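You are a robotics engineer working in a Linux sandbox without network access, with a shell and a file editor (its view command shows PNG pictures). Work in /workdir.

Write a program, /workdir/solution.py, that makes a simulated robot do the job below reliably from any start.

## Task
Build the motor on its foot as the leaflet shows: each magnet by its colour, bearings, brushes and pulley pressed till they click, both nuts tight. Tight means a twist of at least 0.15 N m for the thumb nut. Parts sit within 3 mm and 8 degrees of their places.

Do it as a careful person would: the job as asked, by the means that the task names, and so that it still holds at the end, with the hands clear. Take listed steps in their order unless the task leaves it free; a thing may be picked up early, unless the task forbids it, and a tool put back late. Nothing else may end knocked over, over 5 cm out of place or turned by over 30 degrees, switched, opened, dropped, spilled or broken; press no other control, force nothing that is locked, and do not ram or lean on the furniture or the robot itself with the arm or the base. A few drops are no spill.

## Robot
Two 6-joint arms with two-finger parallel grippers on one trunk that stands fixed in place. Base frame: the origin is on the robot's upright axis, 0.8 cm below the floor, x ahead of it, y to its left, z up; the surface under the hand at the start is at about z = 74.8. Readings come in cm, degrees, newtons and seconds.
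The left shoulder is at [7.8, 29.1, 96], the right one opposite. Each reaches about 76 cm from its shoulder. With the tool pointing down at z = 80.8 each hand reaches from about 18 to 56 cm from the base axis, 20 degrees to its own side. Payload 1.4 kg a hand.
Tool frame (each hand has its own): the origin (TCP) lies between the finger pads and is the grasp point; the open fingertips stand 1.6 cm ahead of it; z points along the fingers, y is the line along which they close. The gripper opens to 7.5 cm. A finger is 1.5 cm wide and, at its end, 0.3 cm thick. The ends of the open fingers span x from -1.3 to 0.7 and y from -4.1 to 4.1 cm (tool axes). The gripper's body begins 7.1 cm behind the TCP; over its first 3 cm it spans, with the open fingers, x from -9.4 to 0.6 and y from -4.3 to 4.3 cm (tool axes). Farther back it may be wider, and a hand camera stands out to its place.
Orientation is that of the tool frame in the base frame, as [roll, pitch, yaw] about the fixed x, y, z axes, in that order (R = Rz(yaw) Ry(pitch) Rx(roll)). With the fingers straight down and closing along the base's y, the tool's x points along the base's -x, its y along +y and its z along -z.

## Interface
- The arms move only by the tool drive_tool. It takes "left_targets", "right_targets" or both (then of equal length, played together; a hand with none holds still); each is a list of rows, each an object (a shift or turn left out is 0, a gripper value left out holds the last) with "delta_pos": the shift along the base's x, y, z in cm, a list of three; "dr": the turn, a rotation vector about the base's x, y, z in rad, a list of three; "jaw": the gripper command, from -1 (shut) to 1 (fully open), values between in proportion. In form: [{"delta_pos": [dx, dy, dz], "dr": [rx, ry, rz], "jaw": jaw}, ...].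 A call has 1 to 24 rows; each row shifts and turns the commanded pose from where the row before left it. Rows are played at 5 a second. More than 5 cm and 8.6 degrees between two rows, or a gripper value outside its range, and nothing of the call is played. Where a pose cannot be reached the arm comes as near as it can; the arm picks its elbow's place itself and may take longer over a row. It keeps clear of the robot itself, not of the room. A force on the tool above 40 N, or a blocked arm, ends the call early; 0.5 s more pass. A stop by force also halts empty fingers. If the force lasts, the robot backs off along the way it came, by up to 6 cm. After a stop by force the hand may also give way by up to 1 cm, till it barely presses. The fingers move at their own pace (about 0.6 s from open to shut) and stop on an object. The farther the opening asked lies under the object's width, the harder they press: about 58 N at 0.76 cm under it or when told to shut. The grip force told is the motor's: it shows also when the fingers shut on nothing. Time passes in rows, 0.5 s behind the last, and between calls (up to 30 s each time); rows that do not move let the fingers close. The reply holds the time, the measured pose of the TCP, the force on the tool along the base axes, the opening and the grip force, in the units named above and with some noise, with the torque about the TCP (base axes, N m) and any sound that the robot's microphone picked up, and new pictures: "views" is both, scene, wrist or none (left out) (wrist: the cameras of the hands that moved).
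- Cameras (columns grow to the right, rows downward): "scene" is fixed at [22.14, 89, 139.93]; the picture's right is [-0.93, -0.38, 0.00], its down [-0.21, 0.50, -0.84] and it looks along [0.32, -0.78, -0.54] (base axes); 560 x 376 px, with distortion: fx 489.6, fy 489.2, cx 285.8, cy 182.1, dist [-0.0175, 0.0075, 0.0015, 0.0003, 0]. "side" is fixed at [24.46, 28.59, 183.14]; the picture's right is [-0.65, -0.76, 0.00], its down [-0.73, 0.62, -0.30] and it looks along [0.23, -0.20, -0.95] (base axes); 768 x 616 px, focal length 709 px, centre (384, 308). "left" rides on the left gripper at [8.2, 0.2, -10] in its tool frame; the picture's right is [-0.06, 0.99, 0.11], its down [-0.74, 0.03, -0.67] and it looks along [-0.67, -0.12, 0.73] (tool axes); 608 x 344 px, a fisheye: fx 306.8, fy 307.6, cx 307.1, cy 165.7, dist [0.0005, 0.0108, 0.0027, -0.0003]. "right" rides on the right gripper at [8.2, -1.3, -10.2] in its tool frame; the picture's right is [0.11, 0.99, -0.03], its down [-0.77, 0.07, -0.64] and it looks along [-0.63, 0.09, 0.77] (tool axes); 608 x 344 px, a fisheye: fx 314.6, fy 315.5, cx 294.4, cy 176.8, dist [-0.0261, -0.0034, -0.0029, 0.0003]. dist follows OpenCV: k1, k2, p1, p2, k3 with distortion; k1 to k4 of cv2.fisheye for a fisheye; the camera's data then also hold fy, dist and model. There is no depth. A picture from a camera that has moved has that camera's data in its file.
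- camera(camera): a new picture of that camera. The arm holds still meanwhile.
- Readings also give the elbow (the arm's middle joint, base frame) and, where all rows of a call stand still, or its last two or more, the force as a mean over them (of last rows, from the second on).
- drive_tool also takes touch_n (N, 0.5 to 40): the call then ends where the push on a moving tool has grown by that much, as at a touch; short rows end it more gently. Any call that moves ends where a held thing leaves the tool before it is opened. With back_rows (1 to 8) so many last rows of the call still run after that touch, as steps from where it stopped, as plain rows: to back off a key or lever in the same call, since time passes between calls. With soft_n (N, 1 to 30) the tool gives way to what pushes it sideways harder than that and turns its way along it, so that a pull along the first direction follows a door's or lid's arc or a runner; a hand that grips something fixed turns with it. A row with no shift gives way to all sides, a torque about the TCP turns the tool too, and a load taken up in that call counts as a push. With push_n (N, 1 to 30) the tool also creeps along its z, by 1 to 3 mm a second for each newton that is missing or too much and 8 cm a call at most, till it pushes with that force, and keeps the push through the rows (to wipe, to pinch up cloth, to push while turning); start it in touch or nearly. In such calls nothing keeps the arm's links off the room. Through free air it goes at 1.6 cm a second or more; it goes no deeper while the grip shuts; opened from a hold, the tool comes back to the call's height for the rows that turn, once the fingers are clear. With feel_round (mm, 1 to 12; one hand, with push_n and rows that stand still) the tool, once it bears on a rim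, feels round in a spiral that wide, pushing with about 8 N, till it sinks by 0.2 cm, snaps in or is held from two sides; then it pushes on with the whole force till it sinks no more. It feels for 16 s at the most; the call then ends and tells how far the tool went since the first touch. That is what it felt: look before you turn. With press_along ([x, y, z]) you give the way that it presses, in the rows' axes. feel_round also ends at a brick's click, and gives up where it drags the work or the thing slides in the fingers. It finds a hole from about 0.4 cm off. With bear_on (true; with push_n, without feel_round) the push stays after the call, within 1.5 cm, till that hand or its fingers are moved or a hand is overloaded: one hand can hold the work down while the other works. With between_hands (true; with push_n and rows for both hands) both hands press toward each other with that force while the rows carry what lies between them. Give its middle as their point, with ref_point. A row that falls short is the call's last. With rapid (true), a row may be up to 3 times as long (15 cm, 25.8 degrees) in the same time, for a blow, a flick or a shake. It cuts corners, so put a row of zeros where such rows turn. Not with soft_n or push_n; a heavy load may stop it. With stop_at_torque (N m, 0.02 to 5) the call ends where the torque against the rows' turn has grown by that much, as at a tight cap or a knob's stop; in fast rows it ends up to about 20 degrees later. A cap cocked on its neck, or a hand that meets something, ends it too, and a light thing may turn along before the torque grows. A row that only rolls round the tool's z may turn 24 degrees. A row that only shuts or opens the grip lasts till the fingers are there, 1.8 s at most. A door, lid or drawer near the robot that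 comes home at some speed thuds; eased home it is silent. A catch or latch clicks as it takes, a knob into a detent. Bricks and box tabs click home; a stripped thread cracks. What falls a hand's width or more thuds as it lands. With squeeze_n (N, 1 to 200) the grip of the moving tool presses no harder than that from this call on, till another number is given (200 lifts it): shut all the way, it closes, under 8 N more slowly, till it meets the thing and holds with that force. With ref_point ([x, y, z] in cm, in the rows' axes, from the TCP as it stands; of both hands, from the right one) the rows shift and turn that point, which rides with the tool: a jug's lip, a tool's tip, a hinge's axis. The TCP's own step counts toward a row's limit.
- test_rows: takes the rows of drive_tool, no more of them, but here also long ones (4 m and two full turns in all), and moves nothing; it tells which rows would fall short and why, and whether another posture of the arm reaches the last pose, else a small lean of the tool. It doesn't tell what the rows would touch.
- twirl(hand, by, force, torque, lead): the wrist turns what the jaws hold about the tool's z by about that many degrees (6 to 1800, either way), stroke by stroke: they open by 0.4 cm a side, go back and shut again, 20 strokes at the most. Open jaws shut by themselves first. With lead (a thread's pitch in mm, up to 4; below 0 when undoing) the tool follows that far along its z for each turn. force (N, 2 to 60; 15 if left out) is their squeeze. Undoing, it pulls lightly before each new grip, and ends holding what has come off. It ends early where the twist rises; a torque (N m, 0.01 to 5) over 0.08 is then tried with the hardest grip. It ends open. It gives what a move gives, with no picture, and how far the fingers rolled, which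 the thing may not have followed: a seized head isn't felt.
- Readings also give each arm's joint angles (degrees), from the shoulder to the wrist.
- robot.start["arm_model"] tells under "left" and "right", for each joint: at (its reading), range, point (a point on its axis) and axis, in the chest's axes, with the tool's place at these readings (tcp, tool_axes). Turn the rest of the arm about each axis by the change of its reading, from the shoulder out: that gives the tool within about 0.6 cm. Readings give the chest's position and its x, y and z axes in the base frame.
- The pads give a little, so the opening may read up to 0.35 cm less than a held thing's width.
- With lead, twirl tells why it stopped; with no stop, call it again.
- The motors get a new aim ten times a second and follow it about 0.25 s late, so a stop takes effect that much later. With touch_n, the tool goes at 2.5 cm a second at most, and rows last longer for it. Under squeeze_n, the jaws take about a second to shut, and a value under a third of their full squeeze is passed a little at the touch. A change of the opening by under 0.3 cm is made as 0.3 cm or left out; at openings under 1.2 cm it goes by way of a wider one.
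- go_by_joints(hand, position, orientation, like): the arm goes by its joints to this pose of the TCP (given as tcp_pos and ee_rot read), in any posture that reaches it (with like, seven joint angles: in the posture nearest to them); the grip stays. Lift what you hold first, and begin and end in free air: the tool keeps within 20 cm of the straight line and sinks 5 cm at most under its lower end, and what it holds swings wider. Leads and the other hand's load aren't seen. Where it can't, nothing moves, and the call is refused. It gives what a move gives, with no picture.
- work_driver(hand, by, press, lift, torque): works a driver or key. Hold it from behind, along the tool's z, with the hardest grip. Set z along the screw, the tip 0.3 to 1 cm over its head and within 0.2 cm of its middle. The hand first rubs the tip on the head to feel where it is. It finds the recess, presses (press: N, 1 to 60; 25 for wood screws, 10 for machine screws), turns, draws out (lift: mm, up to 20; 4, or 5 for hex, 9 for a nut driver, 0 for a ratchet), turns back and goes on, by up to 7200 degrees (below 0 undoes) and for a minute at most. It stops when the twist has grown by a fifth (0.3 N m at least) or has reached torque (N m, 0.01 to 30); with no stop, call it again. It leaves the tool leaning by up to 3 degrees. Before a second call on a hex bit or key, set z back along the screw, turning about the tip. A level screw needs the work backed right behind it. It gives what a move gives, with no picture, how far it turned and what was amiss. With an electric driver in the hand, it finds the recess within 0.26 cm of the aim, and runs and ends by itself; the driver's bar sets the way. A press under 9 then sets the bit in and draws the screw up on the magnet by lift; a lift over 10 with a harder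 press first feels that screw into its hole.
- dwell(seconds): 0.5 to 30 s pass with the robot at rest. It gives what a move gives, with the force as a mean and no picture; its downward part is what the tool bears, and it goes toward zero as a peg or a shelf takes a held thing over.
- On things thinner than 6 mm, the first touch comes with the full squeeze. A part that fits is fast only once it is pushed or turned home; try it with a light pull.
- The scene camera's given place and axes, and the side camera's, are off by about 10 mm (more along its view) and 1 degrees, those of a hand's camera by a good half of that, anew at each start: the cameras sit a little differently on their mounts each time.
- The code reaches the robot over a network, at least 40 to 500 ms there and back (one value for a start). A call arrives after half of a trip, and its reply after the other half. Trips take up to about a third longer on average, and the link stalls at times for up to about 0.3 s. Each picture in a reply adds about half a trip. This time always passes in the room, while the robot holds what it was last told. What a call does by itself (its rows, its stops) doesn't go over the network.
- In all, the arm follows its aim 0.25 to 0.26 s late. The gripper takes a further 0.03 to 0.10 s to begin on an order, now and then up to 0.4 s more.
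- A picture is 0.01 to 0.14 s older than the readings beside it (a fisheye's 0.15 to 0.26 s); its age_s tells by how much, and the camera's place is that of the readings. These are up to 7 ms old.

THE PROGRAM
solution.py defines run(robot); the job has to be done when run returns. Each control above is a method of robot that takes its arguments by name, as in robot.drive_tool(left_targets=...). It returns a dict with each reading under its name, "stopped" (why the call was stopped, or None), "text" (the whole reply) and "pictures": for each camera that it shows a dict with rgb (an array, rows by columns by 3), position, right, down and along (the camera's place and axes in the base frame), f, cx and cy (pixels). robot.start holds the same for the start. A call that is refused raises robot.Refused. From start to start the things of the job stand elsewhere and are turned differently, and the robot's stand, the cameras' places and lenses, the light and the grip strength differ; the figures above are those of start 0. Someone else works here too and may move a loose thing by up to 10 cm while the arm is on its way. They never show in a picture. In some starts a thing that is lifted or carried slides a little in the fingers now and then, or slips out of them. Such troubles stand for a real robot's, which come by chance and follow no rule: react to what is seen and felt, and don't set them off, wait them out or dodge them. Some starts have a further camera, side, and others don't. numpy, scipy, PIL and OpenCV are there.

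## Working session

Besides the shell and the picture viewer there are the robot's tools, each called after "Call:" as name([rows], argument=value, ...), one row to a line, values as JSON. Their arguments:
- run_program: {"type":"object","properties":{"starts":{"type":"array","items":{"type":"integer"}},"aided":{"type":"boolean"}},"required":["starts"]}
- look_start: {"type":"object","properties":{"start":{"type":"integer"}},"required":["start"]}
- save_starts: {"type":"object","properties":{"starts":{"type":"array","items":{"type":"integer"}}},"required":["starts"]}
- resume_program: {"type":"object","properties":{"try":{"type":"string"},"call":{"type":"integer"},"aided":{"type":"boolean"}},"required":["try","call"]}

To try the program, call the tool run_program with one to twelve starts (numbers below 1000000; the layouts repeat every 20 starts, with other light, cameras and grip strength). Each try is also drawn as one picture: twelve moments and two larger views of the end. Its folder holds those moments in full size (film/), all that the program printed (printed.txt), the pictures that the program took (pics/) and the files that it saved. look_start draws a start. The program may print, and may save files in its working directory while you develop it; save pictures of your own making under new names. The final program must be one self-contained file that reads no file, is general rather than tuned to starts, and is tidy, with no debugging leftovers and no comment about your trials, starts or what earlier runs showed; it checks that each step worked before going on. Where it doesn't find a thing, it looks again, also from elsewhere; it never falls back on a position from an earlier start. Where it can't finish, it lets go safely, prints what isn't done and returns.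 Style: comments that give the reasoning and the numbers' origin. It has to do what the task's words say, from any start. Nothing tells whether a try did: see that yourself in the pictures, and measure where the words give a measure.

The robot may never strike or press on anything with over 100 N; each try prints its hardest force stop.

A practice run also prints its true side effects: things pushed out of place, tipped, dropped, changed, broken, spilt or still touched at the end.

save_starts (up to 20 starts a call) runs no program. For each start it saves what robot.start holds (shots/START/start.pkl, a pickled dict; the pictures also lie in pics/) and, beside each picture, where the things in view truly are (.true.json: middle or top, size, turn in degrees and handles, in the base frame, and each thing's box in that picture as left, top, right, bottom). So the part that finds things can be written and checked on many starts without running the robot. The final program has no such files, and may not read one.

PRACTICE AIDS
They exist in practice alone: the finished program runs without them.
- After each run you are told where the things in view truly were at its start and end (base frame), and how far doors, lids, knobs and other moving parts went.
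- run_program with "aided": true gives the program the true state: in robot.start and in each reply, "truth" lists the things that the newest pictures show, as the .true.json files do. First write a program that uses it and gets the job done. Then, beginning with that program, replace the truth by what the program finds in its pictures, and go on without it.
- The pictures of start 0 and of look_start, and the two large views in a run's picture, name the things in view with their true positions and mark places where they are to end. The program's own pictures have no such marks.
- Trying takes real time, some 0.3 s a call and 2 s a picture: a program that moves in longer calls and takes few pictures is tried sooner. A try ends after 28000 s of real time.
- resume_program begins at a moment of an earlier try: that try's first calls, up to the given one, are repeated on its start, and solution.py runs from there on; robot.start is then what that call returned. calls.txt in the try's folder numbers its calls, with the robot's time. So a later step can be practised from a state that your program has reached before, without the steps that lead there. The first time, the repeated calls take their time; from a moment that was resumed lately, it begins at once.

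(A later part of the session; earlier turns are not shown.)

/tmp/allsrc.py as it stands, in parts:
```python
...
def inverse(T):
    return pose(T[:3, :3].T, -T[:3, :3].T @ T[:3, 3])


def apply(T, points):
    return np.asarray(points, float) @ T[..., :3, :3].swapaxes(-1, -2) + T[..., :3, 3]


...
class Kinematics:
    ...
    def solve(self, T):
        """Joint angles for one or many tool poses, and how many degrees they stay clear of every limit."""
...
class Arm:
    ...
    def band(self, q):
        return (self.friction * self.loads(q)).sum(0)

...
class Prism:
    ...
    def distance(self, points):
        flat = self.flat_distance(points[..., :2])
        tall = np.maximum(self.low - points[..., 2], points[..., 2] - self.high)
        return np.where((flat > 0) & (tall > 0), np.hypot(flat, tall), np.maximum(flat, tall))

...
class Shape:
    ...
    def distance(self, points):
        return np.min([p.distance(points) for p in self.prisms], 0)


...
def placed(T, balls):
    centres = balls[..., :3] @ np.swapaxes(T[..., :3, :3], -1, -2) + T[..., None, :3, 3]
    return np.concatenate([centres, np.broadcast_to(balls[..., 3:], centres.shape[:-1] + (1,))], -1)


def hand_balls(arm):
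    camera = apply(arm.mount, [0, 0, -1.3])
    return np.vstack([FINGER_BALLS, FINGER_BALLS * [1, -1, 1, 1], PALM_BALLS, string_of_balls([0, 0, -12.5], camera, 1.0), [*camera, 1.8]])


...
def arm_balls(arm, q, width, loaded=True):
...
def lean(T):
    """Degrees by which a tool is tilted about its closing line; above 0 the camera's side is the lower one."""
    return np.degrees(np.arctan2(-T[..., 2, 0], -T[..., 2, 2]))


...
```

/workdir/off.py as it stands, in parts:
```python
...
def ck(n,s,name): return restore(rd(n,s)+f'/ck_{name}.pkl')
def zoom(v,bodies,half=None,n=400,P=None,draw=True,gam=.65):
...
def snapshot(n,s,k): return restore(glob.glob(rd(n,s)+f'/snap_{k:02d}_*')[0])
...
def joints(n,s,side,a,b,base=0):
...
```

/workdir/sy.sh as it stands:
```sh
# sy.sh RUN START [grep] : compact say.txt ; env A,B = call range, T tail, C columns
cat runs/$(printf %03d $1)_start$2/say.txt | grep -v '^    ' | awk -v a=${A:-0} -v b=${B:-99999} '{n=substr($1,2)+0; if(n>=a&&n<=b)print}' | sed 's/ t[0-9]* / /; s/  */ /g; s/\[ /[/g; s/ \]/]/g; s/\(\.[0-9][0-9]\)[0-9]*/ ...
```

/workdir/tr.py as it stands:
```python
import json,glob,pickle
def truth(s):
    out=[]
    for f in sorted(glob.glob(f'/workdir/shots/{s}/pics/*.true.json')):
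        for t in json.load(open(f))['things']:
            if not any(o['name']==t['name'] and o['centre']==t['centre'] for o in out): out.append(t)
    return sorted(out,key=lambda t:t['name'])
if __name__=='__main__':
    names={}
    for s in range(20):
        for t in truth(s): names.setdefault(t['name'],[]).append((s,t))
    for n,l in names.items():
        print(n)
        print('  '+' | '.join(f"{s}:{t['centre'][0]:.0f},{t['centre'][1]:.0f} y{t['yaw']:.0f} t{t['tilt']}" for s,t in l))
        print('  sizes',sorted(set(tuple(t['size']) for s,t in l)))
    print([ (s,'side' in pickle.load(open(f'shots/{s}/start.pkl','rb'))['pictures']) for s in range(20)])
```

```bash
cd /workdir; cat > t_.py <<'E'
from off import *
joints(30,10,'right',1147,1200)
print()
joints(30,10,'right',1259,1300)
E
export OMP_NUM_THREADS=1; python3 t_.py | grep -v 'drive_tool$' | head -100; ls runs/030_start10/snap* | tr '\n' ' '
```

```text
[ 32.8  21.6 122.5 -21.3  25.4 -35.6]
1147 24 c   0.0   0.0   0.0   0.0   0.0   0.0  q   0.0   0.0   0.0   0.0   0.0   0.0 F   2   1   3
1148 3 c  -0.0   3.1  -0.1   0.0  -0.0   0.1  q   0.0   2.7   0.1  -0.7  -0.3   0.1 F  -1  -0   4
1149 12 c   0.5   5.4   0.8  -3.0   1.9  -2.0  q   0.2   4.4   0.7  -2.2   0.1  -1.2 F  -0   1   4
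1150 camera
1151 9 c  -0.2   7.3   1.5  -5.2  -0.5  -1.5  q  -0.2   6.2   0.9  -3.3  -0.7  -1.1 F  -0   1   4
1152 camera
1154 camera
1155 1 c   0.4   7.8   0.6  -7.4  -1.1   1.7  q  -0.1   6.7   0.9  -6.0  -1.2   0.7 F  -2  -2   3
1156 1 c   0.4   6.7   0.5  -6.7  -1.2   1.2  q   0.0   6.8   0.8  -6.2  -1.5   1.1 F   2   0   1
1157 1 c   0.5   6.7   0.5  -5.7  -0.7   0.1  q   0.1   6.8   0.8  -6.2  -1.5   1.0 F  -1   0   0
1158 1 c   0.5   6.7   0.5  -5.6  -0.7  -0.1  q   0.1   6.8   0.8  -6.2  -1.4   1.0 F   0  -0   1
1159 1 c   0.5   6.7   0.5  -5.5  -0.7  -0.2  q   0.1   6.8   0.8  -6.2  -1.5   1.0 F  -1   0   0
1160 1 c   0.5   6.7   0.5  -5.3  -0.7  -0.3  q   0.0   6.8   0.8  -6.2  -1.5   0.9 F  -1   0   0
1161 1 c   0.5   6.7   0.5  -5.2  -0.7  -0.5  q   0.1   6.8   0.8  -6.2  -1.5   0.9 F   1   0   0
1162 1 c   0.5   6.7   0.5  -5.1  -0.7  -0.6  q   0.0   6.8   0.8  -6.2  -1.5   0.8 F   1   1   2
1163 1 c   0.5   6.7   0.5  -5.0  -0.7  -0.7  q   0.0   6.8   0.8  -6.2  -1.5   0.8 F   2   1   2
1164 1 c   0.5   6.7   0.5  -4.8  -0.7  -0.9  q   0.0   6.8   0.8  -6.2  -1.5   0.8 F   3   1   2
1165 1 c   0.5   6.7   0.5  -4.7  -0.7  -1.0  q   0.1   6.8   0.8  -5.3  -1.5  -0.3 F  -2   0  -1
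1166 1 c   0.5   6.6   0.5  -4.6  -0.7   0.6  q   0.1   6.8   0.8  -4.8  -1.5  -0.3 F   0   0   1
1167 1 c   0.5   6.6   0.5  -4.4  -0.7   0.6  q   0.1   6.8   0.8  -4.8  -1.5   0.1 F  -0  -0  -1
1168 1 c   0.5   6.6   0.5  -4.3  -0.7   0.6  q   0.0   6.8   0.8  -4.8  -1.5   0.1 F   2   1  -0
1169 camera
1170 1 c   0.5   4.5   0.5  -3.5   1.4  -1.5  q   0.0   6.4   0.7  -4.4  -0.9  -0.4 F   4   3  -5
1171 1 c   0.5   4.4   0.5  -3.4   1.5  -1.6  q   0.0   6.0   0.7  -4.2  -0.7  -0.8 F   3   3  -4
1172 1 c   0.5   4.2   0.5  -3.2   1.7  -1.8  q  -0.1   6.0   0.7  -3.9  -0.6  -1.0 F   2   3  -4
1173 1 c   0.5   4.1   0.5  -3.1   1.8  -1.9  q  -0.1   6.0   0.7  -3.8  -0.6  -1.0 F   2   2  -4
1174 1 c   0.5   4.0   0.5  -2.9   1.9  -2.0  q   0.0   6.0   0.7  -3.3  -0.3  -1.7 F   3   2  -6
1175 1 c   0.5   3.9   0.5  -2.9   2.0  -1.0  q   0.0   5.9   0.7  -2.9  -0.1  -1.6 F   4   2  -5
1176 1 c   0.5   3.7   0.5  -2.8   2.2  -1.0  q   0.1   5.8   0.7  -2.9   0.0  -1.5 F   3   3  -5
1177 1 c   0.5   5.6   0.5  -2.7   0.9  -0.9  q   0.1   5.9   0.8  -3.2   0.0  -1.2 F   2   0   2
1178 1 c   0.5   5.6   0.5  -2.6   0.9  -0.9  q   0.0   5.9   0.8  -3.2   0.0  -1.2 F   1   2  -0
1179 1 c   0.5   5.6   0.5  -2.4   0.9  -0.9  q   0.0   5.9   0.8  -3.2   0.0  -1.2 F   2   2  -1
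1180 1 c   0.5   5.6   0.5  -2.3   0.9  -0.9  q   0.0   5.9   0.8  -3.2   0.0  -1.2 F   2   1  -2
1181 1 c   0.5   5.6   0.5  -2.2   0.9  -0.9  q   0.0   5.9   0.8  -3.2  -0.1  -1.0 F   2   1   0
1182 1 c   0.5   5.8   0.4  -3.5   0.7  -1.6  q   0.0   5.9   0.8  -3.2  -0.1  -1.0 F   0  -0   0
1183 1 c   0.5   5.8   0.4  -3.4   0.7  -1.7  q   0.0   6.0   0.8  -3.3  -0.1  -1.0 F   0   0   0
1184 1 c   0.5   5.8   0.4  -3.3   0.7  -1.8  q   0.0   6.0   0.8  -3.3  -0.1  -1.0 F   1  -0   0
1185 1 c   0.5   5.8   0.4  -3.1   0.7  -2.0  q   0.0   6.0   0.8  -3.3  -0.1  -1.0 F   1  -0   1
1186 1 c   0.5   5.8   0.4  -3.0   0.7  -2.1  q   0.1   6.0   0.8  -3.3   0.0  -1.0 F   2   1   1
1187 1 c   0.5   5.8   0.5  -2.9   0.7  -2.2  q   0.1   6.0   0.8  -3.3   0.0  -1.1 F   3   2   2
1188 1 c   0.5   5.8   0.5  -2.7   0.7  -2.4  q   0.1   5.9   0.8  -3.5  -0.1  -1.1 F   2   1   1
1189 1 c   0.5   5.8   0.5  -2.6   0.7  -2.5  q   0.1   5.9   0.8  -3.4  -0.1  -1.1 F   0   0  -0
1190 1 c   0.5   5.8   0.5  -2.5   0.7  -2.6  q   0.0   5.9   0.8  -3.4  -0.1  -1.1 F   2   1   1
1191 1 c   0.5   5.8   0.5  -2.4   0.7  -2.8  q   0.0   5.9   0.8  -3.4  -0.1  -1.1 F   1   2  -0
1192 1 c   0.5   5.8   0.5  -2.2   0.7  -2.9  q   0.0   5.9   0.9  -3.4  -0.1  -1.7 F   0   1  -0
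1193 1 c   0.5   5.8   0.5  -2.1   0.6  -3.0  q   0.1   6.0   0.8  -3.4  -0.1  -1.8 F   0   0   0
1194 camera
1195 1 c   0.6   7.1   0.5  -6.5   0.7   2.2  q   0.1   6.1   0.8  -4.8   0.0   1.1 F   1  -1   4
1196 1 c   0.6   6.0   0.5  -4.9   0.9   1.8  q   0.2   6.2   0.8  -5.5  -0.1   2.5 F   1  -0   0
1197 1 c   0.6   6.0   0.5  -4.8   0.9   1.8  q   0.1   6.2   0.8  -5.5  -0.1   2.5 F   1   1   0
1198 1 c   0.6   6.0   0.5  -4.6   0.9   1.8  q   0.1   6.2   0.8  -5.5  -0.1   2.5 F   0   0   1
1199 1 c   0.6   6.0   0.5  -4.5   0.9   1.8  q   0.2   6.1   0.8  -5.3  -0.1   2.5 F   1   0   0
1200 1 c   0.6   6.0   0.5  -4.4   0.9   1.8  q   0.1   6.1   0.8  -5.1  -0.1   2.5 F   2   0  -1

[ 33.4  27.1 123.4 -25.2  24.5 -35.6]
1259 24 c   0.0   0.0   0.0   0.0   0.0   0.0  q   0.0   0.0   0.0   0.0   0.0   0.0 F   1   1  -4
1260 6 c  -0.0   3.3   1.9  -3.0   0.0  -0.0  q   0.0   0.9   0.4  -1.0   0.2  -0.2 F   2  -1   3
1261 camera
1262 camera
1263 1 c  -0.4   3.5   1.3  -5.7  -0.3   1.9  q   0.0   1.0   0.3  -3.1   0.2   0.4 F   0  -2   4
1264 1 c  -0.4   2.4   1.3  -4.9  -0.2   1.9  q  -0.1   0.9   0.3  -3.5   0.2   0.9 F   2   0   0
1265 1 c  -0.4   2.4   1.3  -4.9  -0.1   1.9  q  -0.1   0.9   0.3  -3.5   0.2   0.9 F   2  -0  -1
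1266 1 c  -0.4   2.4   1.3  -4.9   0.1   1.9  q  -0.1   0.9   0.3  -3.6   0.2   0.9 F   1  -0   1
1267 1 c  -0.4   2.4   1.3  -4.9   0.2   1.8  q  -0.1   1.0   0.3  -3.6   0.2   0.9 F   0  -1   2
1268 1 c  -0.4   2.4   1.3  -4.9   0.3   1.8  q   0.0   0.9   0.3  -3.6   0.4   1.2 F   4   0   2
1269 1 c  -0.4   2.4   1.3  -4.9   0.5   1.8  q   0.0   0.9   0.3  -3.6   0.4   1.2 F   2  -0   1
1270 1 c  -0.4   2.4   1.3  -4.8   0.6   1.8  q   0.0   0.9   0.3  -3.6   0.4   1.2 F   3   0   2
1271 1 c  -0.4   2.4   1.3  -4.8   0.7   1.8  q   0.0   1.0   0.3  -3.8   0.5   1.5 F   3  -0   2
1272 1 c  -0.5   2.3   1.3  -4.0  -1.0   1.1  q  -0.1   1.0   0.4  -3.9   0.4   1.6 F   2   0   1
1273 1 c  -0.5   2.3   1.3  -3.9  -1.0   1.0  q   0.0   0.9   0.4  -3.9   0.4   1.6 F   3   1   1
1274 1 c  -0.5   2.3   1.3  -3.7  -1.0   0.9  q  -0.1   0.9   0.5  -3.9   0.4   1.6 F   3   2   2
1275 1 c  -0.5   2.3   1.3  -3.6  -1.0   0.7  q  -0.1   0.9   0.5  -3.9   0.4   1.6 F   2   1   0
1276 1 c  -0.5   2.3   1.3  -3.5  -1.0   0.6  q  -0.1   0.9   0.5  -3.7   0.4   1.1 F   2   1  -0
1277 1 c  -0.5   2.3   1.3  -3.3  -1.0   0.5  q  -0.1   0.9   0.5  -3.7   0.4   1.0 F  -0  -0   1
1278 1 c  -0.5   2.3   1.3  -3.2  -1.0   0.3  q  -0.1   0.9   0.5  -3.7   0.4   1.0 F  -0  -0   1
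1279 1 c  -0.5   2.3   1.3  -3.1  -1.0   0.2  q  -0.1   0.9   0.5  -3.7   0.4   1.0 F   0   1  -1
1280 1 c  -0.5   2.3   1.3  -2.9  -1.0   0.1  q  -0.1   0.9   0.5  -3.7   0.4   1.0 F   1   1   1
1281 1 c  -0.5   2.3   1.3  -2.8  -1.0  -0.1  q  -0.1   1.0   0.5  -3.7   0.4   1.0 F   1   1   0
1282 1 c  -0.5   2.2   1.3  -2.7  -1.0  -0.2  q  -0.1   0.9   0.5  -3.7   0.4   1.0 F   2   1   1
1283 1 c  -0.5   2.2   1.3  -2.5  -1.0  -0.3  q  -0.1   1.0   0.5  -3.8   0.4   0.9 F   2   1   1
1284 camera
1285 12 c  -1.9   5.5  -0.6  -7.7  -4.5   2.3  q  -0.9   3.0  -0.3  -5.1  -2.4   1.4 F  -7  -3   4
1286 camera
1287 1 c  -1.3   2.0   0.7  -4.5  -1.6   2.2  q  -0.8   2.8  -0.4  -4.8  -2.0   1.4 F   4   3  -4
1288 1 c  -1.3   1.8   0.7  -4.4  -1.4   2.0  q  -0.8   2.7  -0.3  -4.6  -1.8   1.4 F   4   4  -5
1289 1 c  -1.3   1.7   0.7  -4.2  -1.3   1.9  q  -0.8   2.4  -0.3  -3.9  -1.3   1.3 F   4   4  -5
1290 1 c  -1.3   1.6   0.7  -4.1  -1.2   1.7  q  -0.8   2.4  -0.3  -3.9  -1.4   1.3 F   4   2  -5
1291 1 c  -1.3   1.4   0.7  -3.9  -1.0   1.6  q  -0.8   2.1  -0.3  -3.5  -1.2   1.3 F   4   4  -6
1292 1 c  -1.3   1.3   0.7  -3.8  -0.9   1.4  q  -0.8   1.9  -0.3  -3.3  -1.1   1.3 F   5   4  -5
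1293 1 c  -1.4   1.2   0.7  -3.6  -0.8   1.3  q  -0.8   1.9  -0.3  -3.3  -1.1   1.3 F   5   3  -4
1294 1 c  -1.4   1.0   0.7  -3.5  -0.7   1.1  q  -0.8   1.6  -0.3  -2.7  -0.8   1.0 F   4   3  -4
1295 1 c  -1.4   3.0   0.7  -3.3  -0.5   1.0  q  -0.8   1.7  -0.3  -2.8  -0.8   1.1 F   3   2   0
1296 1 c  -1.4   3.0   0.7  -3.1  -0.4   0.8  q  -0.8   1.7  -0.2  -2.8  -0.7   1.1 F   2   1   1
1297 1 c  -1.3   3.0   0.7  -3.3  -2.1   1.0  q  -0.7   1.8  -0.2  -3.0  -0.8   1.2 F   1   1   1
1298 1 c  -1.3   3.0   0.7  -3.2  -2.1   0.8  q  -0.7   1.8  -0.2  -3.0  -0.8   1.2 F   0   0   1
1299 1 c  -1.2   4.3   0.8  -4.7  -2.3   2.2  q  -0.6   1.9  -0.2  -3.2  -0.8   1.3 F  -1  -2   3
1300 1 c  -1.2   3.3   0.8  -4.5  -2.3   2.0  q  -0.6   1.8  -0.2  -3.1  -0.8   1.3 F  -0  -1   2
runs/030_start10/snap_01_bearing.pkl runs/030_start10/snap_02_doneredmagnet.pkl runs/030_start10/snap_03_donebluemagnet.pkl runs/030_start10/snap_04_armature.pkl runs/030_start10/snap_05_armature.pkl runs/030_start10/snap_06_donearmature.pkl runs/030_start10/snap_07_spacer.pkl runs/030_start10/snap_08_donespacer.pkl runs/030_start10/snap_09_can.pkl runs/030_start10/snap_10_can.pkl runs/030_start10/snap_11_donecan.pkl runs/030_start10/snap_12_shield.pkl runs/030_start10/snap_13_shield.pkl runs/030_start10/snap_14_shield.pkl runs/030_start10/snap_15_shield.pkl runs/030_start10/snap_16_doneshield.pkl runs/030_start10/snap_17_bearing.pkl runs/030_start10/snap_18_brush.pkl runs/030_start10/snap_19_brush.pkl runs/030_start10/snap_20_brush.pkl runs/030_start10/snap_21_brush.pkl runs/030_start10/snap_22_brush.pkl runs/030_start10/snap_23_brush.pkl runs/030_start10/snap_24_brush.pkl runs/030_start10/snap_25_brush.pkl 
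```

```bash
cd /workdir; cat > t_.py <<'E'
from off import *
ims=[]
for k in (20,21,23):
    V,B,H=snapshot(30,10,k)
    held=[h for h in H if h[0]][0]
    row=[]
    for v in V[:2]:
        row.append(zoom(v,[held[0]]+[b for b in B if b.kind in('shield','armature','foot')],half=7,n=480,draw=False))
    ims.append(np.vstack(row))
    T=held[0].T@inverse(held[1]);print(lean(T),T[:3,:3].round(2).tolist(),T[:3,3])
    arm=V[0].arm
    bl=placed(T,hand_balls(arm))
    for b in B:
        if b is not held[0]:
            bb=arm_balls(arm,arm.kin.solve(T)[0],1.11,loaded=False)
            d=b.distance(bb[:,:3])-bb[:,3]
            if d.min()<1.5: print(' ',b.kind,d.min().round(2),d.argmin(),apply(inverse(T),bb[d.argmin(),:3]))
cv2.imwrite('/tmp/a.png',np.hstack(ims))
E
export OMP_NUM_THREADS=1; python3 t_.py | head -40
```

```text
73.22790096113103 [[0.04, -0.98, -0.2], [-0.29, -0.2, 0.94], [-0.96, 0.01, -0.29]] [35.29  4.76 86.53]
  armature 0.15 21 [ 0.36  0.85 -0.1 ]
75.89036797913674 [[0.05, -0.97, -0.22], [-0.24, -0.22, 0.95], [-0.97, 0.0, -0.24]] [35.35  5.39 86.59]
  armature -0.06 27 [ 0.29  0.92 -0.8 ]
76.57472096322152 [[0.0, -0.98, -0.22], [-0.24, -0.21, 0.95], [-0.97, 0.05, -0.23]] [35.37  5.38 86.58]
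  armature -0.06 27 [ 0.29  0.92 -0.8 ]
```

View /tmp/a.png

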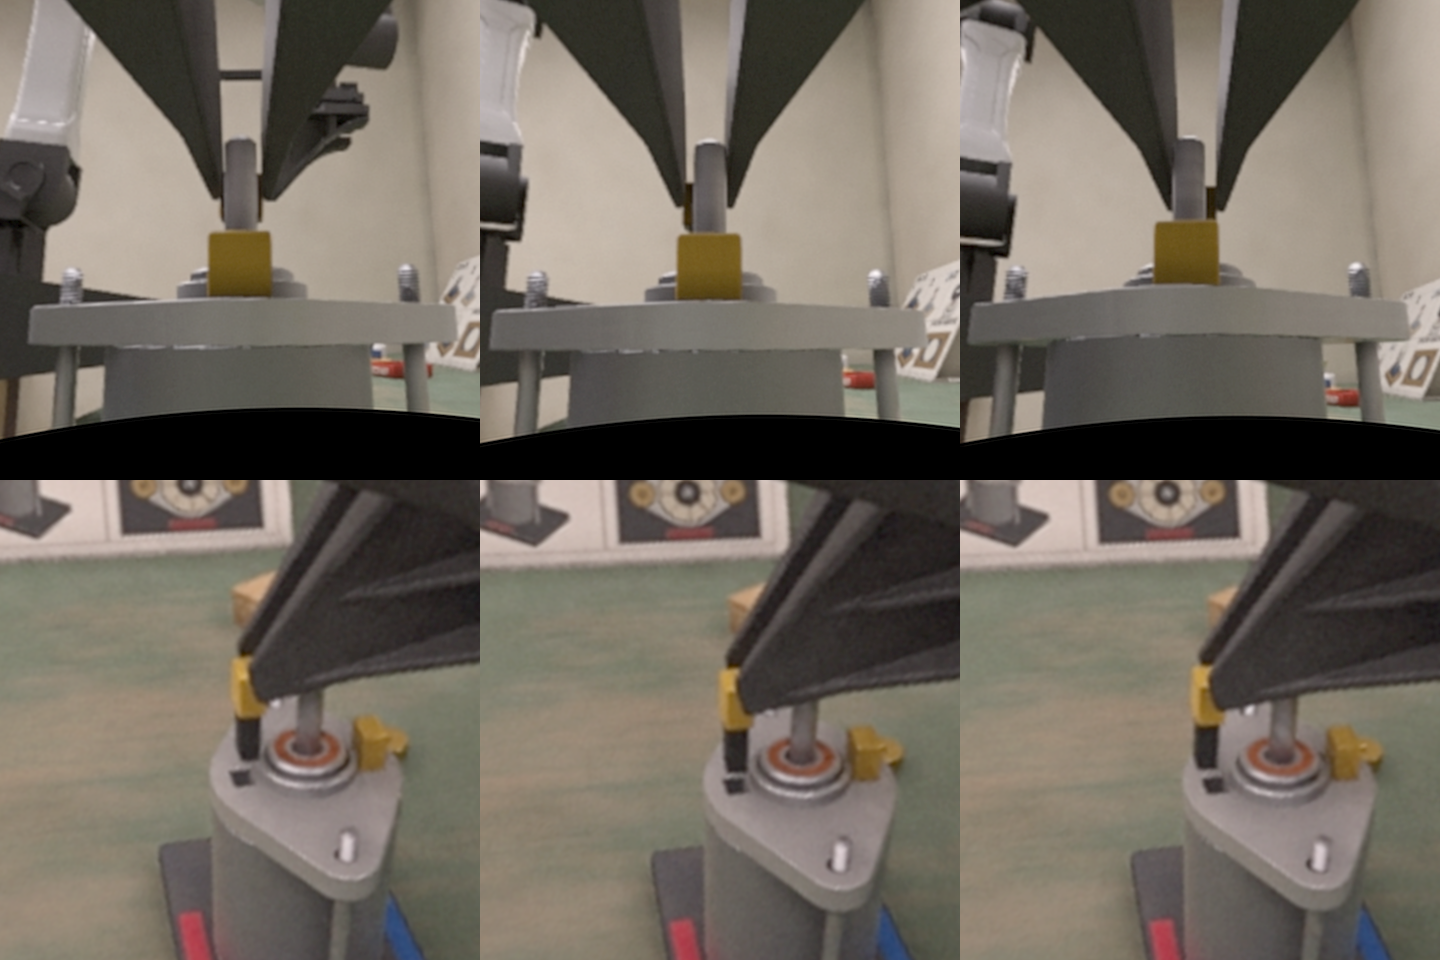

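```bash
cd /workdir; A=700 B=1200 T=110 C=175 sh sy.sh 30 11
```

```text
#725 aimed 1.8 [.05 -.02 .] h .49 [.36 -.1 -.01]
#727 enter (0, 0) at [-.21 .15 -.63]
#730 vague .03
#730 weight 2.7 hold change [-.19 .53 -.03 .07 .02 .07] sup .49 389 [.09 .08 .63 .04 .05 .06]
#758 aimed 1.8 [. .03 .] h .76 [.07 -.01 -.01]
#760 enter (0, 0) at [-.11 .16 -.59]
#762 sunk to [-.1 .12 .07]
#766 CHECK can [-.44 -.18 -.28 -.04 -.03 -.01] sup .54 362 < can [35.3 12.2] y113 t0 [74.9 81.4]>
#766 CHECKPOINT 07
#766 ===== 8 the shield
#766 fetch shield hops 1 cost 3.1 .8s
#768 pick shield left lean 8 open 7.5 [. -.01 .06 .] sup .56
#775 refit [-.01 .01 -.] err [.2 .19 -.02] [-.04 -.02 -.]
#777 width 5.94 6.02 skew 0 moved [-. .05 .05 .] sup .51
#783 vague .28
#785 vague .06
#785 armature [.05 -.22 . .02 -.03 .04] sup .61 [.01 -.65]
#785 weight 1.0 hold change [-.47 .07 .06 .07 .02 -.1] sup .44 678 [.14 .08 .11 .06 .05 .04]
#802 aimed 1.4 [.03 -.02 .] h .56 [.41 -.26 .12]
#804 enter (0, 0) at [-.2 .11 -.89]
#808 vague .04
#808 weight 1.0 hold change [.15 -.34 . -.06 -.01 .07] sup .46 496 [.21 .14 .11 .08 .06 .08]
#816 aimed 1.1 [.01 .01 .] h .43 [-.62 -.38 -.8]
#818 enter (0, 0) at [-.08 .05 -.63]
#820 sunk to [-.1 .05 .13]
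#824 CHECK shield [-.91 .3 -1. .1 -. .05] sup .49 486 <ield [35.2 12.2] y161 t0 [81.4 82.8]>
#824 CHECKPOINT 08
#824 ===== 9 the upper bearing
#824 fetch bearing hops 1 cost 5.0 .4s
#826 pick bearing right lean 20 open 4.3 [-.01 -.04 .01 -.01] sup .50
#865 refit [.01 -.02 .] err [.37 .42 -1.67] [.62 .17 -.6]
#867 width .0 2.47 skew -1 moved [-. -.02 .04 -.01] sup .38
#869 FAILURE the fingers missed the bearing ['fit_upper_bearing', 'onto_shaft', 'bring', 'fetch', 'pinch', 'feel_hold'] <foot [35.3 12.2] y-18 t0 [73.3 83.2]> <ture [35.3 12.2
#880 motor at [35.54 12.01] -18 sup .46 size 1.03 1.00 <foot [35.3 12.2] y-18 t0 [73.3 83.2]>
#880 LOOK AGAIN ['bearing'] [45.62 -20.26 73.04]
#890 found
#890 found beari[45.7 -20.3]1/.63
#890 fetch bearing hops 1 cost 5.0 .4s
#893 pick bearing right lean 19 open 4.3 [.01 -.04 .01 -.01] sup .53
#932 refit [-.01 .01 -.01] err [.39 .48 -1.3] [.59 .23 -.44]
#934 width .0 2.47 skew -1 moved [.01 .01 .37 .01] sup .45
#936 FAILURE the fingers missed the bearing ['fit_upper_bearing', 'onto_shaft', 'bring', 'fetch', 'pinch', 'feel_hold'] <foot [35.3 12.2] y-18 t0 [73.3 83.2]> <ture [35.3 12.2
#949 motor at [35.53 12.] -18 sup .48 size 1.03 1.00 <foot [35.3 12.2] y-18 t0 [73.3 83.2]>
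#949 LOOK AGAIN ['bearing'] [45.65 -19.89 73.04]
#961 found
#961 found beari[45.7 -19.9]1/.63
#961 fetch bearing hops 1 cost 5.0 .4s
#964 pick bearing right lean 20 open 4.3 [-.02 -.04 .01 -.02] sup .50
#1003 refit [-.03 -.02 -.01] err [.45 .45 -1.42] [.63 .23 -.29]
#1005 width .0 2.47 skew -2 moved [. .37 .07 .09] sup .47
#1007 FAILURE the fingers missed the bearing ['fit_upper_bearing', 'onto_shaft', 'bring', 'fetch', 'pinch', 'feel_hold'] <foot [35.3 12.2] y-18 t0 [73.3 83.2]> <ture [35.3 12.
#1019 motor at [35.5 12.04] 162 sup .39 size 1.03 1.00 <foot [35.3 12.2] y-18 t0 [73.3 83.2]>
#1019 LOOK AGAIN ['bearing'] [46.03 -19.87 73.04]
#1032 found
#1032 found beari[46.2 -19.8]1/.61
#1032 fetch bearing hops 1 cost 5.0 .4s
#1036 pick bearing right lean 19 open 4.3 [-.01 -.04 -.03 -.01] sup .52
#1075 refit [.01 .01 -.] err [.39 .4 -1.05] [.52 .07 -.08]
#1077 width 2.31 2.47 skew -2 moved [.02 -.22 .23 -.02] sup .51
#1084 vague .04
#1084 armature [-.09 .16 . . -. .01] sup .54 [.16 .09]
#1084 weight .1 hold change [.46 -1.19 -.21 -.01 -.02 -.02] sup .42 144 [.44 .47 .69 .12 .12 .11]
#1094 aimed inf [-.49 -.69 .] h 1.14 [-.71 1.58 .01]
#1096 motor moved [-.57 -.1 .04] sup .36 .39 722 110
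#1096 enter (0, 0) at [-.96 -1.35 .]
#1098 enter (0, 0) at [-1.21 -1.79 -.31]
#1101 vague .04
#1101 armature [-.09 .28 . . -. .] sup .53 [.28 .09]
#1101 weight .1 hold change [.13 -.53 -.14 .02 -.01 -.04] sup .43 142 [.45 .47 .69 .12 .13 .12]
#1111 aimed inf [-.28 -.74 .] h .98 [-.83 1.13 .]
#1113 enter (0, 0) at [-.71 -1.15 .25]
#1115 enter (0, 0) at [-.73 -1.39 .29]
#1118 vague .04
#1118 armature [-.11 .32 . .01 -. .] sup .54 [.32 .11]
#1118 weight .1 hold change [.28 -.72 -.17 -.01 -.01 .] sup .42 142 [.45 .48 .69 .11 .12 .11]
#1128 aimed inf [-.38 -.85 .] h .89 [-1. 1.13 .01]
#1130 enter (.09, 0) at [-.79 -1.43 .06]
#1132 enter (.09, 0) at [-.91 -1.69 -.22]
#1136 vague .04
#1136 armature [-.15 .36 . . -. .01] sup .55 [.36 .15]
#1136 weight .1 hold change [.07 .04 -.09 . -.01 -.] sup .41 139 [.46 .49 .69 .11 .13 .11]
#1146 aimed inf [-.29 -.84 .] h .75 [-.98 .99 .]
#1148 enter (-.09, 0) at [-.74 -1.2 .22]
#1150 enter (-.09, 0) at [-.99 -1.71 -.1]
#1154 vague .04
#1154 armature [-.27 .42 . .01 -. .01] sup .55 [.42 .27]
#1154 weight .1 hold change [-1.19 3.07 .34 . .02 -.02] sup .46 139 [.42 .44 .69 .1 .11 .1]
#1164 aimed inf [-.33 -.74 .] h 1.11 [-.24 1.18 -.]
#1166 enter (0, .09) at [-.74 -1.1 .17]
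#1168 enter (0, .09) at [-.65 -1.02 .14]
#1172 vague .04
#1172 armature [-.23 .41 . . . .01] sup .52 [.41 .23]
#1172 weight .1 hold change [-.86 -1.29 .25 -.02 .01 -.01] sup .44 138 [.43 .46 .69 .11 .12 .1]
#1182 aimed inf [-.19 -.8 .] h 1.06 [-.61 .91 -.]
#1184 enter (0, -.09) at [-.55 -1.23 .18]
#1186 enter (0, -.09) at [-.52 -1.36 .19]
#1186 FAILURE the bearing doesn't go in ['fit_upper_bearing', 'onto_shaft', 'lead', 'enter'] <foot [35.3 12.2] y-18 t0 [73.3 83.2]> <ture [35.2 12.2] y-59 t1 [75.1 86.5]> <ace
#1193 weight .0 hold change [.08 1.17 -.11 .04 . -.01] sup .39 108 [.52 .46 .69 .55 .93 .73]
#1197 down [1.75 4.19 -6.15 -1.96 -1.42 -.]
#1200 rests [-.02 -.26 -.08 -.02] sup .41 <ring [35.3 12.2] y77 t0 [75.0 75.9]> <ring [39.7 -37.2] y154 t0 [73.2 74.1]>
```

```bash
cd /workdir; T=30 C=260 sh sy.sh 30 11 'TEXT|FAIL|right'; cat > t_.py <<'E'
from off import *
for k in range(0,9):
    w=ck(30,11,'%02d'%k)
    a=w.arms[1]
    print(k,'cmd-q',(a.command-a.q).round(2),'band',a.band(a.q).round(2),'push',a.push.round(1),'res',a.residue.round(1))
E
export OMP_NUM_THREADS=1; python3 t_.py | head -40
```

```text
#45 FAILURE the red magnet isn't where it was ['place_foot', 'put_aside', 'fetch', 'pinch'] <foot [49.1 15.6] y-1 t0 [73.3 83.2]> <ture [35.1 -1.8] y-85 t0 [73.2 84.6]> <acer [42.6 3.3] y43 t0 [73.2 74.1]> < can [51.4 37.3] y-136 t0 [73.2 79.7]> <ield [45.3 55
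#118 pick bearing right lean 1 open 4.3 [.01 -.01 .04 -.02] sup .49
#170 TEXT ['heard: snap'] ['heard']
#230 TEXT ['heard: snap'] ['heard']
#250 TEXT ['stopped in row 13 (left hand): the held thing left the tool; the commanded pose is now the measured one'] ['stopped in row 13 (left hand)']
#250 FAILURE the blue magnet slipped out ['fit_magnet', 'bring', 'go', 'follow', 'play'] <foot [35.3 12.2] y-18 t0 [73.3 83.2]> <ture [35.1 -1.8] y-85 t0 [73.2 84.6]> <acer [42.6 3.3] y43 t0 [73.2 74.1]> < can [51.4 37.3] y-136 t0 [73.2 79.7]> <ield [45.3 55.7
#284 TEXT ['stopped in row 6 (left hand): the held thing left the tool; the commanded pose is now the measured one'] ['stopped in row 6 (left hand)']
#284 FAILURE the blue magnet slipped out ['fit_magnet', 'bring', 'go', 'follow', 'play'] <foot [35.3 12.2] y-18 t0 [73.3 83.2]> <ture [35.1 -1.8] y-85 t0 [73.2 84.6]> <acer [42.6 3.3] y43 t0 [73.2 74.1]> < can [51.4 37.3] y-136 t0 [73.2 79.7]> <ield [45.3 55.7
#406 TEXT ['heard: snap'] ['heard']
#657 TEXT ['stopped in row 7 (left hand): the held thing left the tool; the commanded pose is now the measured one'] ['stopped in row 7 (left hand)']
#657 FAILURE the can slipped out ['fit_can', 'bring', 'go', 'follow', 'play'] <foot [35.3 12.2] y-18 t0 [73.3 83.2]> <ture [35.3 12.2] y-59 t0 [75.1 86.5]> <acer [35.2 12.2] y105 t0 [80.5 81.3]> < can [51.3 33.0] y-146 t0 [73.3 79.7]> <ield [45.3 55.7] y138 t0
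#826 pick bearing right lean 20 open 4.3 [-.01 -.04 .01 -.01] sup .50
#869 FAILURE the fingers missed the bearing ['fit_upper_bearing', 'onto_shaft', 'bring', 'fetch', 'pinch', 'feel_hold'] <foot [35.3 12.2] y-18 t0 [73.3 83.2]> <ture [35.3 12.2] y-59 t0 [75.1 86.5]> <acer [35.3 12.2] y105 t0 [80.5 81.3]> < can [35.3 12.2] y113 
#893 pick bearing right lean 19 open 4.3 [.01 -.04 .01 -.01] sup .53
#936 FAILURE the fingers missed the bearing ['fit_upper_bearing', 'onto_shaft', 'bring', 'fetch', 'pinch', 'feel_hold'] <foot [35.3 12.2] y-18 t0 [73.3 83.2]> <ture [35.3 12.2] y-59 t0 [75.1 86.5]> <acer [35.3 12.2] y105 t0 [80.5 81.3]> < can [35.3 12.2] y113 
#964 pick bearing right lean 20 open 4.3 [-.02 -.04 .01 -.02] sup .50
#1007 FAILURE the fingers missed the bearing ['fit_upper_bearing', 'onto_shaft', 'bring', 'fetch', 'pinch', 'feel_hold'] <foot [35.3 12.2] y-18 t0 [73.3 83.2]> <ture [35.3 12.2] y-59 t0 [75.1 86.5]> <acer [35.3 12.2] y105 t0 [80.5 81.3]> < can [35.3 12.2] y113
#1036 pick bearing right lean 19 open 4.3 [-.01 -.04 -.03 -.01] sup .52
#1186 FAILURE the bearing doesn't go in ['fit_upper_bearing', 'onto_shaft', 'lead', 'enter'] <foot [35.3 12.2] y-18 t0 [73.3 83.2]> <ture [35.2 12.2] y-59 t1 [75.1 86.5]> <acer [35.3 12.2] y105 t1 [80.4 81.3]> < can [35.3 12.2] y113 t0 [74.9 81.4]> <ield [35.2
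0 cmd-q [-0.44 -1.54  1.2  -0.78  0.5  -0.65] band [0.47 1.15 0.89 0.7  0.81 0.81] push [0. 0. 0.] res [0. 0. 0. 0. 0. 0.]
1 cmd-q [ 0.61 -1.58 -0.82 -1.07  1.05  0.78] band [0.48 1.33 0.85 0.77 0.9  0.84] push [0. 0. 0.] res [ 0.1 -0.2  0.2 -0.2  0.5 -0. ]
2 cmd-q [-0.68 -1.03  0.54 -0.57 -0.53  0.84] band [0.47 1.12 0.89 0.76 0.86 0.84] push [0. 0. 0.] res [0. 0. 0. 0. 0. 0.]
3 cmd-q [ 0.32  1.55 -1.16 -0.76 -1.23 -0.93] band [0.47 1.61 0.9  0.8  0.88 0.85] push [0. 0. 0.] res [-0.1 -0.   0.  -0.1  0.1 -0.3]
4 cmd-q [ 0.62  4.74 -4.61 -0.37 -1.17 -2.01] band [0.46 1.68 0.9  0.8  0.86 0.86] push [0. 0. 0.] res [-0.   0.5 -1.1  0.5  0.2 -0.4]
5 cmd-q [-0.06  5.42 -0.38 -4.84 -1.31 -2.58] band [0.46 1.04 0.82 1.02 0.87 0.87] push [0. 0. 0.] res [-0.2 -0.6  0.2  0.3 -0.2 -0.6]
6 cmd-q [-0.06  5.42 -0.38 -4.84 -1.31 -2.58] band [0.46 1.04 0.82 1.02 0.87 0.87] push [0. 0. 0.] res [-0.2 -0.6  0.1  0.4 -0.3 -0.6]
7 cmd-q [ 1.09  3.14 -0.84 -4.7  -1.87  0.73] band [0.47 1.56 0.82 0.78 0.88 0.86] push [0. 0. 0.] res [-0.1 -0.   0.   0.2 -0.2  0.2]
8 cmd-q [-0.1   3.45  2.75 -6.11 -1.24 -2.48] band [0.46 1.02 0.91 0.98 0.89 0.86] push [0. 0. 0.] res [ 0.  -0.4  0.2 -0.3  0.1 -0.3]
```

```bash
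cd /workdir; A=1080 B=1520 T=75 C=150 sh sy.sh 30 8 'aimed|enter|sunk|FAIL|pick|width|motor|=====|TEXT|CHECK'
```

```text
#1099 aimed 2.4 [-.04 .03 .] h .79 [-.21 -.11 .01]
#1101 enter (0, 0) at [-.25 .25 -.75]
#1103 motor moved [-.18 .11 .28] sup .21 .49 531 98
#1114 aimed 1.4 [-.01 .06 .] h .31 [.53 .33 .01]
#1116 motor moved [.17 -.11 -.27] sup .20 .47 569 121
#1116 enter (0, 0) at [-.09 .17 -.81]
#1118 motor moved [-.04 .04 .11] sup .47 .47 688 72
#1118 sunk to [-.01 .3 .12]
#1122 CHECK can [-. .44 .27 -.06 . -.09] sup .57 310 < can [36.6 -.5] y172 t0 [76.3 82.6]>
#1122 CHECKPOINT 07
#1122 ===== 8 the shield
#1124 pick shield left lean 8 open 7.5 [. .02 .05 -.] sup .56
#1153 width 5.76 5.85 skew 0 moved [-.01 -.43 -.04 .01] sup .54
#1159 motor moved [.1 -.03 -.12] sup .56 .56 475 124
#1171 aimed inf [-.45 .41 .] h .11 [1.29 1.54 -.22]
#1173 enter (0, 0) at [-.46 .4 .11]
#1175 enter (0, 0) at [-.51 .44 .13]
#1190 aimed inf [-.49 .38 .] h .11 [1.15 1.13 -.09]
#1192 enter (0, 0) at [-.49 .36 .08]
#1194 enter (0, 0) at [-.57 .4 .08]
#1210 aimed inf [-.35 .32 .] h .02 [.67 .86 .18]
#1212 enter (.09, 0) at [-.28 .33 .03]
#1214 enter (.09, 0) at [-.33 .32 .04]
#1229 aimed inf [-.45 .33 .] h .01 [.7 .69 -.]
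#1231 enter (-.09, 0) at [-.56 .33 .01]
#1233 enter (-.09, 0) at [-.57 .34 .02]
#1246 aimed inf [-.48 .38 .] h .06 [.67 .85 -.25]
#1248 enter (0, .09) at [-.49 .45 .04]
#1250 enter (0, .09) at [-.5 .45 .04]
#1263 aimed inf [-.42 .42 .] h .03 [.57 .78 -.03]
#1265 enter (0, -.09) at [-.45 .32 .04]
#1267 enter (0, -.09) at [-.51 .33 .04]
#1267 FAILURE the shield doesn't go in ['fit_shield', 'lead', 'enter'] <foot [36.7 -.5] y178 t0 [74.7 84.3]> <ture [36.6 -.5] y66 t0 [76.5 87.6]> <ace
#1287 motor at [36.82 -.56] 178 sup .43 size 1.00 .99 <foot [36.7 -.5] y178 t0 [74.7 84.3]>
#1290 pick shield left lean 7 open 7.5 [-. . .02 .] sup .58
#1314 width 5.79 5.85 skew 0 moved [-. .01 .01 .] sup .52
#1334 aimed inf [-.42 .29 .] h .19 [.55 .72 -.01]
#1336 enter (0, 0) at [-.5 .35 .02]
#1338 enter (0, 0) at [-.57 .39 .02]
#1352 aimed inf [-.37 .31 .] h -.03 [.96 .87 -.66]
#1354 enter (0, 0) at [-.39 .31 -.03]
#1356 enter (0, 0) at [-.49 .34 -.02]
#1371 aimed inf [-.52 .34 .] h -.03 [.76 .98 .19]
#1373 enter (.09, 0) at [-.46 .35 -.04]
#1375 enter (.09, 0) at [-.6 .34 -.03]
#1390 aimed inf [-.51 .29 .] h .20 [.68 .83 .36]
#1392 enter (-.09, 0) at [-.58 .27 .21]
#1394 enter (-.09, 0) at [-.62 .29 .22]
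#1410 aimed inf [-.39 .28 .] h .30 [.52 .69 .01]
#1412 enter (0, .09) at [-.58 .53 -.07]
#1414 enter (0, .09) at [-.68 .51 -.07]
#1428 aimed inf [-.43 .39 .] h .12 [.79 .88 .01]
#1430 enter (0, -.09) at [-.64 .46 -.12]
#1432 enter (0, -.09) at [-.7 .44 -.12]
#1432 FAILURE the shield doesn't go in ['fit_shield', 'lead', 'enter'] <foot [36.7 -.5] y178 t0 [74.7 84.3]> <ture [36.6 -.5] y67 t0 [76.5 87.6]> <ace
#1453 motor at [36.81 -.57] 178 sup .42 size 1.00 .99 <foot [36.7 -.5] y178 t0 [74.7 84.3]>
#1456 pick shield left lean 7 open 7.5 [-. -.01 . -.] sup .59
#1476 width 5.79 5.85 skew 0 moved [-. -.12 -.11 .] sup .54
#1495 aimed inf [-.36 .35 .] h .21 [.85 .91 -.64]
#1497 enter (0, 0) at [-.44 .41 -.1]
#1499 enter (0, 0) at [-.48 .42 -.12]
#1515 aimed inf [-.41 .27 .] h .04 [.89 .96 -.07]
#1517 enter (0, 0) at [-.55 .38 -.1]
#1519 enter (0, 0) at [-.58 .4 -.1]
```

```bash
cd /workdir; A=1900 B=1990 T=20 C=170 sh sy.sh 30 3; echo; A=1760 B=1860 T=20 C=190 sh sy.sh 30 5; echo; A=320 B=357 T=20 C=150 sh sy.sh 30 5; echo; A=770 B=786 T=20 C=250 sh sy.sh 30 6
```

```text
#1901 motor moved [-.21 .1 -.03] sup .36 .35 727 87
#1903 stroke -5/12 -4/8 -5/15 -7/5 -3/12 -6/-4 tip [-.13 -.03 .49] gap .32 .22 5 <ield [34.7 6.6] y0 t0 [81.1 82.5]>
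#1909 stroke 25/27 tip [-.02 .03 .43] gap .31 .36 5 <ield [34.7 6.6] y0 t0 [81.1 82.4]>
#1909 turn nut 3.9 .1 -inf left 80.0 -115.0
#1944 motor moved [.16 -.11 -.02] sup .29 .28 946 103
#1944 stroke 31/42 tip [-.29 -.05 .57] gap -.01 .14 5 <ield [34.7 6.6] y0 t0 [81.1 82.4]>
#1944 turn nut -3.9 .25 -inf left -60.0 -160.0
#1958 TEXT ['stopped in row 14 (left hand): the held thing left the tool; the commanded pose is now the measured one'] ['stopped in row 14 (left hand)']
#1958 FAILURE the hand was stopped as it turned ['tighten_nuts', 'turn_nut', 'swing'] <foot [34.7 6.8] y-1 t0 [73.3 82.9]> <ture [34.7 6.8] y-106 t0 [75.1 86.1]> <acer [3
#1970 motor at [34.87 6.71] 179 sup .38 size .99 .99 <foot [34.7 6.8] y-1 t0 [73.3 82.9]>
#1970 turn nut -3.9 .1 -inf left 80.0 -120.0

#1765 stroke 1/15 1/11 -2/12 0/16 0/15 -5/3 tip [-. .3 .61] gap -.03 .33 6 <ield [35.5 -.2] y1 t1 [81.0 82.4]>
#1784 stroke -1/6 -2/11 0/14 -3/5 2/10 0/13 tip [-.04 .34 .74] gap -.04 .34 6 <ield [35.5 -.2] y2 t1 [81.0 82.3]>
#1807 stroke 2/7 2/7 -1/7 2/7 2/15 2/4 tip [-.12 .29 .64] gap -.03 .32 6 <ield [35.5 -.2] y2 t1 [81.0 82.3]>
#1825 FAILURE the motor isn't where it was ['tighten_nuts', 'turn_nut', 'look_at_motor'] <foot [35.5 -.2] y-178 t0 [73.7 82.7]> <ture [35.5 -.2] y-90 t0 [75.4 85.6]> <acer [35.5 -.2] y171 t0
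#1836 motor at [35.79 -.62] -177 sup .45 size .94 1.00 <foot [35.5 -.2] y-178 t0 [73.7 82.7]>
#1836 turn nut -3.9 .1 -inf right 120.0 -75.0
#1854 stroke 42/53 tip [.08 -.15 .39] gap .01 .58 6 <ield [35.5 -.2] y2 t0 [81.0 82.3]>
#1854 turn nut 3.9 .1 -inf left -60.0 -170.0

#323 vague .04
#323 weight .6 hold change [.06 .28 -.12 .05 -. -.04] sup .55 179 [.29 .17 .36 .07 .12 .1]
#336 aimed 1.1 [.02 . .] h .54 [-.53 .09 .72]
#337 TEXT ['heard: snap'] ['heard']
#341 CHECK red magnet [-1.72 .06 .98 . -.11 .] sup .60 183 <gnet [35.6 1.3] y-178 t0 [75.2 79.4]>
#341 CHECKPOINT 03
#341 ===== 4 the blue magnet
#341 fetch blue magnet hops 2 cost 10.8 .6s
#345 pick blue magnet left lean 44 open 5.9 [-.01 -1.39 .22 -.18] sup .50
#352 refit [.08 .14 -.2] err [.24 .32 -.11] [-.01 -.06 -.03]
#354 width .0 4.07 skew 1 moved [-.54 .32 -.21 -.15] sup .35
#356 FAILURE the fingers missed the blue magnet ['fit_magnet', 'bring', 'fetch', 'pinch', 'feel_hold'] <foot [35.6 -.3] y-180 t0 [73.7 82.7]> <ture [6

#771 pick brush left lean -13 open 3.0 [-.02 .01 .31 .01] sup .46
#782 refit [-.02 -.01 -.] err [.2 -.05 -.13] [-.07 .05 -.02]
#784 width 1.1 1.19 skew 0 moved [.01 .03 -.04 -.02] sup .44
#785 FAILURE row 4 steps farther than a row can; nothing moved ['fit_brush', 'bring', 'go', 'follow', 'play', 'g', 'call', '_answer'] <foot [37.0 .6] y-169 t0 [73.1 82.8]> <ture [37.0 .6] y176 t0 [75.0 86.0]> <acer [37.1 .6] y133 t0 [80.1 81.0]> < ca
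```

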